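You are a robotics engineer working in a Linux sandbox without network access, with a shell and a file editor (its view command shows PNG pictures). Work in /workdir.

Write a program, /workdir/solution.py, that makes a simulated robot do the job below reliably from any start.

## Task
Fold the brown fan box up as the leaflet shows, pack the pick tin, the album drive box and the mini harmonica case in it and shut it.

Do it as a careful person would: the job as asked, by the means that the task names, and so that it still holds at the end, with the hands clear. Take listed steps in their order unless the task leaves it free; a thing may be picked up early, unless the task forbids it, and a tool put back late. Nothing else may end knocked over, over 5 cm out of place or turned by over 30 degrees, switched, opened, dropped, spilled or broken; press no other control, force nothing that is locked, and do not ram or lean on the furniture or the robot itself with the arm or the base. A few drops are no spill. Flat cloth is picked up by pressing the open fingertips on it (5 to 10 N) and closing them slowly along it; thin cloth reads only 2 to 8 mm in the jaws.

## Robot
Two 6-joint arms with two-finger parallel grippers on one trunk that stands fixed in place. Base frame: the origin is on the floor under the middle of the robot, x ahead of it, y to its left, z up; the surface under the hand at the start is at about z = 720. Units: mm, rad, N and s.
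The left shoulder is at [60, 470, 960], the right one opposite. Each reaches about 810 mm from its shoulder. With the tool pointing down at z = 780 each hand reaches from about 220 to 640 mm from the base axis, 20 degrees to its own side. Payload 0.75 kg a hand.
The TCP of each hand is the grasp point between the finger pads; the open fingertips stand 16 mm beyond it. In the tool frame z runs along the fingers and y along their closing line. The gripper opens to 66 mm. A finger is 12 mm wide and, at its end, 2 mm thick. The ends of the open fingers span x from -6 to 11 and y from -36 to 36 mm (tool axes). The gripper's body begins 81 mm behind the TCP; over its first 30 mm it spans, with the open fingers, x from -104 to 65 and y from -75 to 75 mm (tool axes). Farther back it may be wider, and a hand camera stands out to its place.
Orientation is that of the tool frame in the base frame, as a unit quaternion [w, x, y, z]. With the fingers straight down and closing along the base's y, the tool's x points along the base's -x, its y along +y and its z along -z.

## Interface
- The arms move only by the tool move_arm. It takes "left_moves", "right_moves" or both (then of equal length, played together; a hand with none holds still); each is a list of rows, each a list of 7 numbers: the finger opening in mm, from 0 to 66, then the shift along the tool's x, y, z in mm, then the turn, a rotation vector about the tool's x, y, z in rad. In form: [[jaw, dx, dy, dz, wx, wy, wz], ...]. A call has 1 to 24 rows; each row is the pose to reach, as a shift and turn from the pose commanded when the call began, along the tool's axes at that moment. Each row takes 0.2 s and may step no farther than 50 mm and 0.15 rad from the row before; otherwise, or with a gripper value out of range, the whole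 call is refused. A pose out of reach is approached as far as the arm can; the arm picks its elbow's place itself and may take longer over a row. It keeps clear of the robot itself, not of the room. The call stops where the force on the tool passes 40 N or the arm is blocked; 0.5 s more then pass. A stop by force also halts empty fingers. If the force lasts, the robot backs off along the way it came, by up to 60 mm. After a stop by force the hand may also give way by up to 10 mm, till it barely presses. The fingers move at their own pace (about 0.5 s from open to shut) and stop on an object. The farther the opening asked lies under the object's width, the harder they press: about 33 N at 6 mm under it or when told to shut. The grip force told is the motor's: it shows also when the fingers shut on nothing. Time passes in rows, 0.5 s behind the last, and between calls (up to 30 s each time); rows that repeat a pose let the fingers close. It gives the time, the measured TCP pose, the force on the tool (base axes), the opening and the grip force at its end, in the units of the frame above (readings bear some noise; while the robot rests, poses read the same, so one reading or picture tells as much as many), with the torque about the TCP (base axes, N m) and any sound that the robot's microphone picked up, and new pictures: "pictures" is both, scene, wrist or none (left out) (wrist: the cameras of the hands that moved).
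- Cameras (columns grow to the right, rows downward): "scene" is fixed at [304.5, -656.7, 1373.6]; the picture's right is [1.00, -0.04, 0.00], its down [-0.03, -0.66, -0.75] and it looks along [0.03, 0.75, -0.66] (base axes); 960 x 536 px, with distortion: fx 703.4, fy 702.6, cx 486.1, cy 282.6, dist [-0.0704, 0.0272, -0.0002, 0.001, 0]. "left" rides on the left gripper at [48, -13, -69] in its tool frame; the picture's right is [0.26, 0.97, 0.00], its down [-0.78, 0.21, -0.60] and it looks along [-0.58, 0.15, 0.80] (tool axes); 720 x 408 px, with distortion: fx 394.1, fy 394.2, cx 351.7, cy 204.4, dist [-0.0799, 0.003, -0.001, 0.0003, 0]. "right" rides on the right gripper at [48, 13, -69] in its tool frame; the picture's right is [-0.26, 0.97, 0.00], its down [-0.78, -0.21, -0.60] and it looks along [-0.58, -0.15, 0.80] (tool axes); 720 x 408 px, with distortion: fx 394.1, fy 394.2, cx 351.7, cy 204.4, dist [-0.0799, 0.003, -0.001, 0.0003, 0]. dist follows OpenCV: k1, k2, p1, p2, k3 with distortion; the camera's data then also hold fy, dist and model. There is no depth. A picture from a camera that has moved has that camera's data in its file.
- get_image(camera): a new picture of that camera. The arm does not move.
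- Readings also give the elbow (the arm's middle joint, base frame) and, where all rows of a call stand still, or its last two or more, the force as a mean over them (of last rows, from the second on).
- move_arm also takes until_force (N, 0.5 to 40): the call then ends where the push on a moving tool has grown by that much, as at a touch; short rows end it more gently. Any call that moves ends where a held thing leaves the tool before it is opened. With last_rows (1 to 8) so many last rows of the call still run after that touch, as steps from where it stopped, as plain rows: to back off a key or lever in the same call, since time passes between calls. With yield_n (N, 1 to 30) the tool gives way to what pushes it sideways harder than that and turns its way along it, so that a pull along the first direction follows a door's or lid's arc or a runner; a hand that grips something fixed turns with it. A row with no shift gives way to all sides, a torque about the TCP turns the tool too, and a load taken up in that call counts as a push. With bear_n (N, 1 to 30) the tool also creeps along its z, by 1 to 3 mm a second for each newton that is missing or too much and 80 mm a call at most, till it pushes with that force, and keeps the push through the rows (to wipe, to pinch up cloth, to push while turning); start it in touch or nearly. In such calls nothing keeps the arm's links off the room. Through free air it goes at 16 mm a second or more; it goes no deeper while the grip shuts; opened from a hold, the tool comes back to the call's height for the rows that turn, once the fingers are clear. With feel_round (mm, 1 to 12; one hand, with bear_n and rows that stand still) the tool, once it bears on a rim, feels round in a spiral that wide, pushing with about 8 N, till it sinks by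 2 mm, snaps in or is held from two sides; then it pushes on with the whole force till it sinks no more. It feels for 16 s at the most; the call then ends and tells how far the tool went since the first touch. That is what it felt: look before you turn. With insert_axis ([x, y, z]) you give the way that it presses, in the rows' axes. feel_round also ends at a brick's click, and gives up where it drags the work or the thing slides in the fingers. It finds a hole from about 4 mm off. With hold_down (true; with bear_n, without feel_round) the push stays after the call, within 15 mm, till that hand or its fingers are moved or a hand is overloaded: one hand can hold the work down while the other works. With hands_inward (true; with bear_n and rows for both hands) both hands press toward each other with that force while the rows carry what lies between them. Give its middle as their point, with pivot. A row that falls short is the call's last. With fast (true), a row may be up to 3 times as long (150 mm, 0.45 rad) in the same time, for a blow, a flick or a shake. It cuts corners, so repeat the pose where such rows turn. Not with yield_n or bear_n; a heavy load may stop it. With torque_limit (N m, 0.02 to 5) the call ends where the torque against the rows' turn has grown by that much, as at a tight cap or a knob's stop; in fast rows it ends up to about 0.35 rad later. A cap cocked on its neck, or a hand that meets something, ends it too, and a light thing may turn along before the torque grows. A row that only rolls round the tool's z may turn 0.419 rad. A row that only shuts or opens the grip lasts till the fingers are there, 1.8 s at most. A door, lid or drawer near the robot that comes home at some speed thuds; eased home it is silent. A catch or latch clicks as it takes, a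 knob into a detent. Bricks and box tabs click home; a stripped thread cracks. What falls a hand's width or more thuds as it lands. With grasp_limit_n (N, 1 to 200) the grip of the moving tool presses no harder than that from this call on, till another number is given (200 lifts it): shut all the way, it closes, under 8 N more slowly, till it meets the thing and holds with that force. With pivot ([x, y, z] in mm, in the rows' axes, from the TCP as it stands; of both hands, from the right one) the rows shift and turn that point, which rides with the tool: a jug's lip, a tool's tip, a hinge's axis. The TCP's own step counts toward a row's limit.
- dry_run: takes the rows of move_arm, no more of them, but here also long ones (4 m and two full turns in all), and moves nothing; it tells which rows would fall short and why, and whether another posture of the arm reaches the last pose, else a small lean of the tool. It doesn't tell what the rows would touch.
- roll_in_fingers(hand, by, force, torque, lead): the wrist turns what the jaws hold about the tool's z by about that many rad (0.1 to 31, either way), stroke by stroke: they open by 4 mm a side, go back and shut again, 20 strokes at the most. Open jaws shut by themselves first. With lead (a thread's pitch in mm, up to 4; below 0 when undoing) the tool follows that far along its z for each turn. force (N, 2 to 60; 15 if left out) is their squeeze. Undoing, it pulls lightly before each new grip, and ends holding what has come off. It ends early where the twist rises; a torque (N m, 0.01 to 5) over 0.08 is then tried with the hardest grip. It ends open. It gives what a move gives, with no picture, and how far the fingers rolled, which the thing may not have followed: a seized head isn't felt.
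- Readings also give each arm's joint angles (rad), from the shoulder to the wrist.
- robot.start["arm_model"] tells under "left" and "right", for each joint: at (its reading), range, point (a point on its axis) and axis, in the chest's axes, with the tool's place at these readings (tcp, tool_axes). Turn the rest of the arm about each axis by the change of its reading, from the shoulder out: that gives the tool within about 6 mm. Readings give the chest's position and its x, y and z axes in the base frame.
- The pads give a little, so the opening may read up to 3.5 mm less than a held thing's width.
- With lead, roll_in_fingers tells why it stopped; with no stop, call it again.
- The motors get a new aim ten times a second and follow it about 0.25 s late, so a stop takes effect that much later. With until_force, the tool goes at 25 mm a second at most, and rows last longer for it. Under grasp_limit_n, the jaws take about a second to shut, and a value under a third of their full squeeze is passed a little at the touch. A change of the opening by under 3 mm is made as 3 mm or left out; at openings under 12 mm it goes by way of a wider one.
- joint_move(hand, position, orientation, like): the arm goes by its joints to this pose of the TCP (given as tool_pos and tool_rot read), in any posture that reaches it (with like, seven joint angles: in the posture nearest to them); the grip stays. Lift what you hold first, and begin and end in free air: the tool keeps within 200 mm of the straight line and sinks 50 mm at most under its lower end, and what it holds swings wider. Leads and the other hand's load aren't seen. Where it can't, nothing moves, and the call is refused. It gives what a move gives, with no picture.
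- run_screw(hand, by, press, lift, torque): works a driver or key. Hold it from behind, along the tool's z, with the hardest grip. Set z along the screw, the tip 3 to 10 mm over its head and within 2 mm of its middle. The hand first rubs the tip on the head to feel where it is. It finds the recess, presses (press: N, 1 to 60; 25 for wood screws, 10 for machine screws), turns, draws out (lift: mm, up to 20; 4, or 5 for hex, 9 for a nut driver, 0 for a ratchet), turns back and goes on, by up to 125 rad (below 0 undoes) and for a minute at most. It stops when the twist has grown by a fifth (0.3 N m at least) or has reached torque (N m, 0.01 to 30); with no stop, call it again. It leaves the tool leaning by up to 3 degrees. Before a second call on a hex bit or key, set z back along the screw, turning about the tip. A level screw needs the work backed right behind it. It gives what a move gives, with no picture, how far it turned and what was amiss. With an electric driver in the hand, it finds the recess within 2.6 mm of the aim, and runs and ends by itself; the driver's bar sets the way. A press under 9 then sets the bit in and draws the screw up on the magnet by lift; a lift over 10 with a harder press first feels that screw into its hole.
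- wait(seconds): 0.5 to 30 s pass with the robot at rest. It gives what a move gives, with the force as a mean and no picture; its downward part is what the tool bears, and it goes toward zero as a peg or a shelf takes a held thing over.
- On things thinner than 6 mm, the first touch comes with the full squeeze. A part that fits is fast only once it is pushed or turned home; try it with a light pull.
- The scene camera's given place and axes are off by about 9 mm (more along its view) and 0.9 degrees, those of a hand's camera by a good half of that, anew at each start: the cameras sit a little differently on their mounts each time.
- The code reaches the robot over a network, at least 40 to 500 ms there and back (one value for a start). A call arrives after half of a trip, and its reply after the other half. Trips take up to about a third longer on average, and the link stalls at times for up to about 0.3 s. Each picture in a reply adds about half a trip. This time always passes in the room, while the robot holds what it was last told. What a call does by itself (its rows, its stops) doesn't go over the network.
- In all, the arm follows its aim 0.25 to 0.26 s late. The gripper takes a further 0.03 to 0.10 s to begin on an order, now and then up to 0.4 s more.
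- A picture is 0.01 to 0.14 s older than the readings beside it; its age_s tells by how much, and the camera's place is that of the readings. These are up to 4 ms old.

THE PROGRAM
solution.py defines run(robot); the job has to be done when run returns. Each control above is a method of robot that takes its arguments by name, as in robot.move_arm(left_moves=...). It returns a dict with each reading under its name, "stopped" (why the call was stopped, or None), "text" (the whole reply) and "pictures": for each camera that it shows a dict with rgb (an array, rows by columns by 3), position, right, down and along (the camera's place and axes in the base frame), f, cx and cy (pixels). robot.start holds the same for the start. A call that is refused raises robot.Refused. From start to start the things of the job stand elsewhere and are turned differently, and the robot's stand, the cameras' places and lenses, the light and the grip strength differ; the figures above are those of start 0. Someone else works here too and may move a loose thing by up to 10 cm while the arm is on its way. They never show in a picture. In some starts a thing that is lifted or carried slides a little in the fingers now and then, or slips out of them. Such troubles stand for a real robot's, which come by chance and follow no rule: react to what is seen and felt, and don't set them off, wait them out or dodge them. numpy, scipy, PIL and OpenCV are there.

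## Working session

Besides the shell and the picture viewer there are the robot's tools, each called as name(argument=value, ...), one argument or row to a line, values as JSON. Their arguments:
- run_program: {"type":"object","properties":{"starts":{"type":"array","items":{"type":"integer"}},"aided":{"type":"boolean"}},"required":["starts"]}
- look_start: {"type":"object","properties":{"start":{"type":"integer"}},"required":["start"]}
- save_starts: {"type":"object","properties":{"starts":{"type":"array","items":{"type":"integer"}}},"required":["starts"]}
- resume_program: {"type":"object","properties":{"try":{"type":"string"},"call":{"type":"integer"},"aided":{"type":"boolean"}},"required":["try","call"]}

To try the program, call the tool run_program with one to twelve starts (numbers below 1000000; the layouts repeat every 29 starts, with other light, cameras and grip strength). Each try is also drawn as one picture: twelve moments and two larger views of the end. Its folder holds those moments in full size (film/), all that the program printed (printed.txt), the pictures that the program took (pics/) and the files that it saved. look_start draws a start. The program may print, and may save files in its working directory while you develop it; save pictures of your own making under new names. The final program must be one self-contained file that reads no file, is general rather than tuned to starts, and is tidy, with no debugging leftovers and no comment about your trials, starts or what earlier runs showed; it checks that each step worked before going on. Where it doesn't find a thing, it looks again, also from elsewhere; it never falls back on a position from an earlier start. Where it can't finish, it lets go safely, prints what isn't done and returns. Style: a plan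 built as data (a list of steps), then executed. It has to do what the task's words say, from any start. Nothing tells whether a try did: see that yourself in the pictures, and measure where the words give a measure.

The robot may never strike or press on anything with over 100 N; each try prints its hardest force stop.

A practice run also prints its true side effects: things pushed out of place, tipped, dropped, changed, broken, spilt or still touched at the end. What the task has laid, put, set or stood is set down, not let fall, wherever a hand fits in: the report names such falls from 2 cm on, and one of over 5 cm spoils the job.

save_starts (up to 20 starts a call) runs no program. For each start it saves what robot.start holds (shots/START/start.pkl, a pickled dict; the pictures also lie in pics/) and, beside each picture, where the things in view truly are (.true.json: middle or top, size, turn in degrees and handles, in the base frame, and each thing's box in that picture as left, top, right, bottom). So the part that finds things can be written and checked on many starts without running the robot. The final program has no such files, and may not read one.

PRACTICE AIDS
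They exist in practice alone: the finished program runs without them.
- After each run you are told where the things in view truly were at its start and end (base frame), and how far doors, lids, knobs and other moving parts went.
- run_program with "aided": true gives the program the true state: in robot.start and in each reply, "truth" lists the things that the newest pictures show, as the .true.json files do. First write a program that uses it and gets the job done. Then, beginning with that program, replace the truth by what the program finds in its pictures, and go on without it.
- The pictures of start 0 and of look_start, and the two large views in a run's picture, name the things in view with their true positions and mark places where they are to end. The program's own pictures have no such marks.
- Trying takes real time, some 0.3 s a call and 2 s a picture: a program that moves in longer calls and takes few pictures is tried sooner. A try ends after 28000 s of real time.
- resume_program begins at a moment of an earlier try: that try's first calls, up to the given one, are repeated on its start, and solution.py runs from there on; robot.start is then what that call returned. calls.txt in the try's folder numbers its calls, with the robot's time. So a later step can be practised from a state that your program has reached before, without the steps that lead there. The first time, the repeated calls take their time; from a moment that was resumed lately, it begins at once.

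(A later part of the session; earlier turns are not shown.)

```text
truly, parts that move: brown fan box back wall turns from 90 (shut) to 0 (open) degrees: -0 at the start, -1.6 to 90.6 on the way, 87.5 at the end; brown fan box left side turns from 90 (shut) to 0 (open) degrees: 0 at the start, 0 to 160.9 on the way, 91.2 at the end; brown fan box left back ear turns from 90 (shut) to 0 (open) degrees: 0 at the start, -78.6 to 167.7 on the way, 90.7 at the end; brown fan box front wall turns from 90 (shut) to 0 (open) degrees: -0 at the start, -0.1 to 90.5 on the way, 89.4 at the end; brown fan box right side turns from 90 (shut) to 0 (open) degrees: 0 at the start, -0.1 to 160.6 on the way, 89.7 at the end; brown fan box right back ear turns from 90 (shut) to 0 (open) degrees: 0 at the start, -77.6 to 155.1 on the way, 89.4 at the end; brown fan box wall top turns from 90 (shut) to 0 (open) degrees: -0 at the start, -0.2 to 98.7 on the way, 86.4 at the end; brown fan box lid turns from 90 (shut) to 0 (open) degrees: -0 at the start, -0.5 to 93 on the way, 93 at the end
The box is folded, packed and shut.

start 1046: the program ran to its end; ended at 803 s after 433 calls; force stops 0; side effects: fb tin was dropped, not set down; pick tin was let fall 7 cm into its place; picture: runs/105_start1046/film.png
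truly, at the start (base frame, mm): brown fan box middle [401.0, 246.0, 721.0], turned 165.0 degrees; pick tin middle [342.0, -114.0, 732.0], turned -105.0 degrees; brown fan box inside top [400.0, 244.0, 723.0], turned 165.0 degrees; album drive box middle [415.0, -127.0, 733.0], turned -100.0 degrees; mini harmonica case middle [484.0, -140.0, 734.0], turned -96.0 degrees; merchandise tray middle [413.0, -127.0, 725.0], turned -100.0 degrees; brown fan box right side middle [294.0, 274.0, 721.0], turned to 0.0 degrees (shut 90.0, open 0.0); brown fan box lid flap middle [332.0, -10.0, 721.0], turned to 0.0 degrees (shut 90.0, open 0.0); brown fan box front wall middle [425.0, 336.0, 721.0], turned to -0.0 degrees (shut 90.0, open 0.0); brown fan box back wall middle [377.0, 155.0, 721.0], turned to -0.0 degrees (shut 90.0, open 0.0); brown fan box right front ear middle [318.0, 366.0, 721.0], turned to -0.0 degrees (shut 90.0, open 0.0); brown fan box right back ear middle [270.0, 184.0, 721.0], turned to 0.0 degrees (shut 90.0, open 0.0); brown fan box wall top middle [432.0, 362.0, 721.0], turned to -0.0 degrees (shut 90.0, open 0.0); folded tour t-shirt middle [431.0, -341.0, 772.0], turned -90.0 degrees; brown fan box left lid wing middle [450.0, 42.0, 721.0], turned to 0.0 degrees (shut 90.0, open 0.0); brown fan box left side middle [508.0, 217.0, 721.0], turned to 0.0 degrees (shut 90.0, open 0.0)
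truly, at the end (base frame, mm): brown fan box middle [354.0, 29.0, 721.0], turned 0.0 degrees; pick tin middle [393.0, 12.0, 731.0], turned -94.0 degrees; brown fan box inside top [354.0, 31.0, 723.0], turned 0.0 degrees; folded tour t-shirt middle [431.0, -341.0, 772.0], turned -90.0 degrees; folded tour t-shirt middle [427.0, -339.0, 751.0], turned -89.0 degrees; tour t-shirt middle [370.0, 563.0, 756.0], its own corners (two of the hem, then the upper outer ends) [[360.0, 478.0, 722.0], [343.0, 570.0, 722.0], [471.0, 579.0, 721.0], [295.0, 505.0, 721.0]], the middle of its top edge [439.0, 650.0, 727.0], 17% lying open; folded tour t-shirt middle [427.0, -345.0, 730.0], turned -91.0 degrees; brown fan box back wall middle [354.0, 99.0, 746.0], turned to 87.5 degrees (shut 90.0, open 0.0); brown fan box left back ear middle [294.0, 95.0, 746.0], turned to 89.4 degrees (shut 90.0, open 0.0); brown fan box right back ear middle [413.0, 95.0, 745.0], turned to 89.5 degrees (shut 90.0, open 0.0); merchandise tray middle [413.0, -127.0, 725.0], turned -100.0 degrees
truly, parts that move: brown fan box right side turns from 90 (shut) to 0 (open) degrees: 0 at the start, 0 to 160.7 on the way, 90.8 at the end; brown fan box lid flap turns from 90 (shut) to 0 (open) degrees: 0 at the start, 0 to 138.8 on the way, 86.3 at the end; brown fan box front wall turns from 90 (shut) to 0 (open) degrees: -0 at the start, -0.1 to 90.4 on the way, 89.4 at the end; brown fan box back wall turns from 90 (shut) to 0 (open) degrees: -0 at the start, -1.6 to 90.5 on the way, 87.5 at the end; brown fan box right front ear turns from 90 (shut) to 0 (open) degrees: -0 at the start, -77.9 to 160.5 on the way, 89.6 at the end; brown fan box right back ear turns from 90 (shut) to 0 (open) degrees: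 0 at the start, -77.8 to 155.3 on the way, 89.5 at the end; brown fan box wall top turns from 90 (shut) to 0 (open) degrees: -0 at the start, -0.2 to 98.5 on the way, 86.4 at the end; brown fan box left lid wing turns from 90 (shut) to 0 (open) degrees: 0 at the start, 0 to 172 on the way, 102.8 at the end
Could not turn it square to the robot: the arm was stopped: out of reach.
Could not pack the pick tin: the arm was stopped: stopped in row 12 (right hand): the held thing left the tool; the commanded pose is now the measured one.
The box is folded, packed and shut.

start 1047: the program ran to its end; ended at 776 s after 418 calls; force stops 0; side effects: none; picture: runs/105_start1047/film.png
truly, at the start (base frame, mm): brown fan box middle [376.0, 259.0, 721.0], turned -165.0 degrees; pick tin middle [326.0, -153.0, 732.0], turned -94.0 degrees; brown fan box inside top [377.0, 257.0, 723.0], turned -165.0 degrees; album drive box middle [400.0, -153.0, 733.0], turned -90.0 degrees; mini harmonica case middle [470.0, -153.0, 734.0], turned -86.0 degrees; merchandise tray middle [398.0, -153.0, 725.0], turned -90.0 degrees; brown fan box right back ear middle [294.0, 140.0, 721.0], turned to 0.0 degrees (shut 90.0, open 0.0); brown fan box lid flap middle [446.0, 4.0, 721.0], turned to 0.0 degrees (shut 90.0, open 0.0); brown fan box right lid wing middle [329.0, 55.0, 721.0], turned to 0.0 degrees (shut 90.0, open 0.0); brown fan box back wall middle [401.0, 169.0, 721.0], turned to -0.0 degrees (shut 90.0, open 0.0); brown fan box right side middle [270.0, 230.0, 721.0], turned to 0.0 degrees (shut 90.0, open 0.0); brown fan box lid middle [424.0, 84.0, 721.0], turned to 0.0 degrees (shut 90.0, open 0.0); folded tour t-shirt middle [431.0, -341.0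, 772.0], turned -90.0 degrees; brown fan box right front ear middle [245.0, 321.0, 721.0], turned to -0.0 degrees (shut 90.0, open 0.0); folded tour t-shirt middle [427.0, -339.0, 751.0], turned -89.0 degrees; brown fan box left back ear middle [507.0, 199.0, 721.0], turned to 0.0 degrees (shut 90.0, open 0.0)
truly, at the end (base frame, mm): brown fan box middle [357.0, -15.0, 721.0], turned 2.0 degrees; pick tin middle [400.0, -8.0, 731.0], turned -88.0 degrees; brown fan box inside top [357.0, -13.0, 723.0], turned 2.0 degrees; album drive box middle [357.0, -8.0, 732.0], turned -83.0 degrees; folded tour t-shirt middle [431.0, -341.0, 772.0], turned -90.0 degrees; folded tour t-shirt middle [427.0, -339.0, 751.0], turned -89.0 degrees; tour t-shirt middle [370.0, 562.0, 757.0], its own corners (two of the hem, then the upper outer ends) [[360.0, 478.0, 722.0], [343.0, 570.0, 722.0], [471.0, 579.0, 721.0], [295.0, 505.0, 721.0]], the middle of its top edge [439.0, 650.0, 727.0], 17% lying open; folded tour t-shirt middle [427.0, -345.0, 730.0], turned -91.0 degrees; merchandise tray middle [398.0, -153.0, 725.0], turned -90.0 degrees; brown fan box wall top middle [360.0, -81.0, 770.0], turned to 87.9 degrees (shut 90.0, open 0.0)
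truly, parts that move: brown fan box right back ear turns from 90 (shut) to 0 (open) degrees: 0 at the start, -77.7 to 153 on the way, 89.4 at the end; brown fan box lid flap turns from 90 (shut) to 0 (open) degrees: 0 at the start, 0 to 133.6 on the way, 86.3 at the end; brown fan box right lid wing turns from 90 (shut) to 0 (open) degrees: 0 at the start, -0.1 to 172 on the way, 102.9 at the end; brown fan box back wall turns from 90 (shut) to 0 (open) degrees: -0 at the start, -0.8 to 90.5 on the way, 87.5 at the end; brown fan box right side turns from 90 (shut) to 0 (open) degrees: 0 at the start, 0 to 160.6 on the way, 90.1 at the end; brown fan box lid turns from 90 (shut) to 0 (open) degrees: 0 at the start, -0.4 to 93.1 on the way, 93.1 at the end; brown fan box right front ear turns from 90 (shut) to 0 (open) degrees: -0 at the start, -77.8 to 156.5 on the way, 89.6 at the end; brown fan box left back ear turns from 90 (shut) to 0 (open) degrees: 0 at the start, -78.8 to 161.1 on the way, 89.4 at the end
The box is folded, packed and shut.
```

```bash
cd /workdir && cmp solution.py keep/solution_105.py && cmp solution.py runs/105_start1047/solution.py && echo "same as tried" ; grep -nE "open\(|np\.load|pickle|imread|imwrite|truth|\.save\(" solution.py; rm -f /tmp/m.png; python - <<'E'
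import cv2,numpy as np,glob
rows=[]
for s in range(1036,1048):
    d=f'/workdir/runs/105_start{s}'
    p=sorted(glob.glob(d+'/pics/*_right.png'),key=lambda f:int(f.split('/')[-1].split('_')[0]))
    ims=[cv2.resize(cv2.imread(f),(260,147)) for f in (p[-3],p[-1])]
    end=cv2.imread(sorted(glob.glob(d+'/film/*.png'))[-1]); ims.append(cv2.resize(end,(260,147)))
    r=np.hstack(ims); cv2.putText(r,str(s),(4,16),0,0.6,(0,255,255),2); rows.append(r)
cv2.imwrite('/tmp/m.png',np.hstack([np.vstack(rows[:6]),np.vstack(rows[6:])]))
E
```

```text
same as tried
```

View /tmp/m.png

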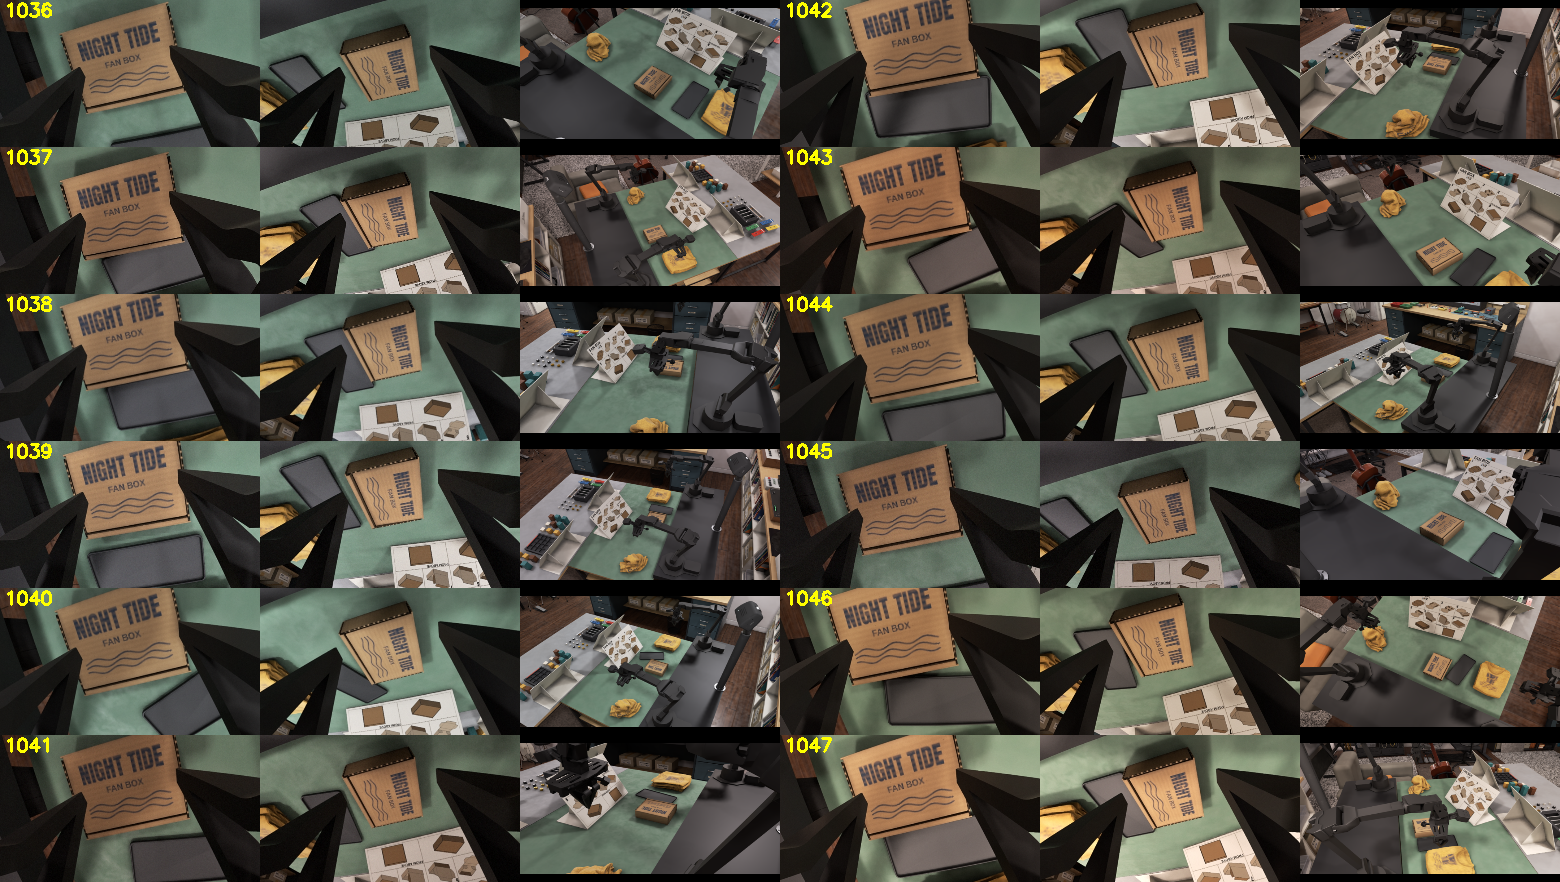

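```bash
cd /workdir && cmp solution.py keep/solution_105.py && echo identical && python3 -c "import ast;ast.parse(open('solution.py').read());print('parses')"
```

```text
identical
parses
```

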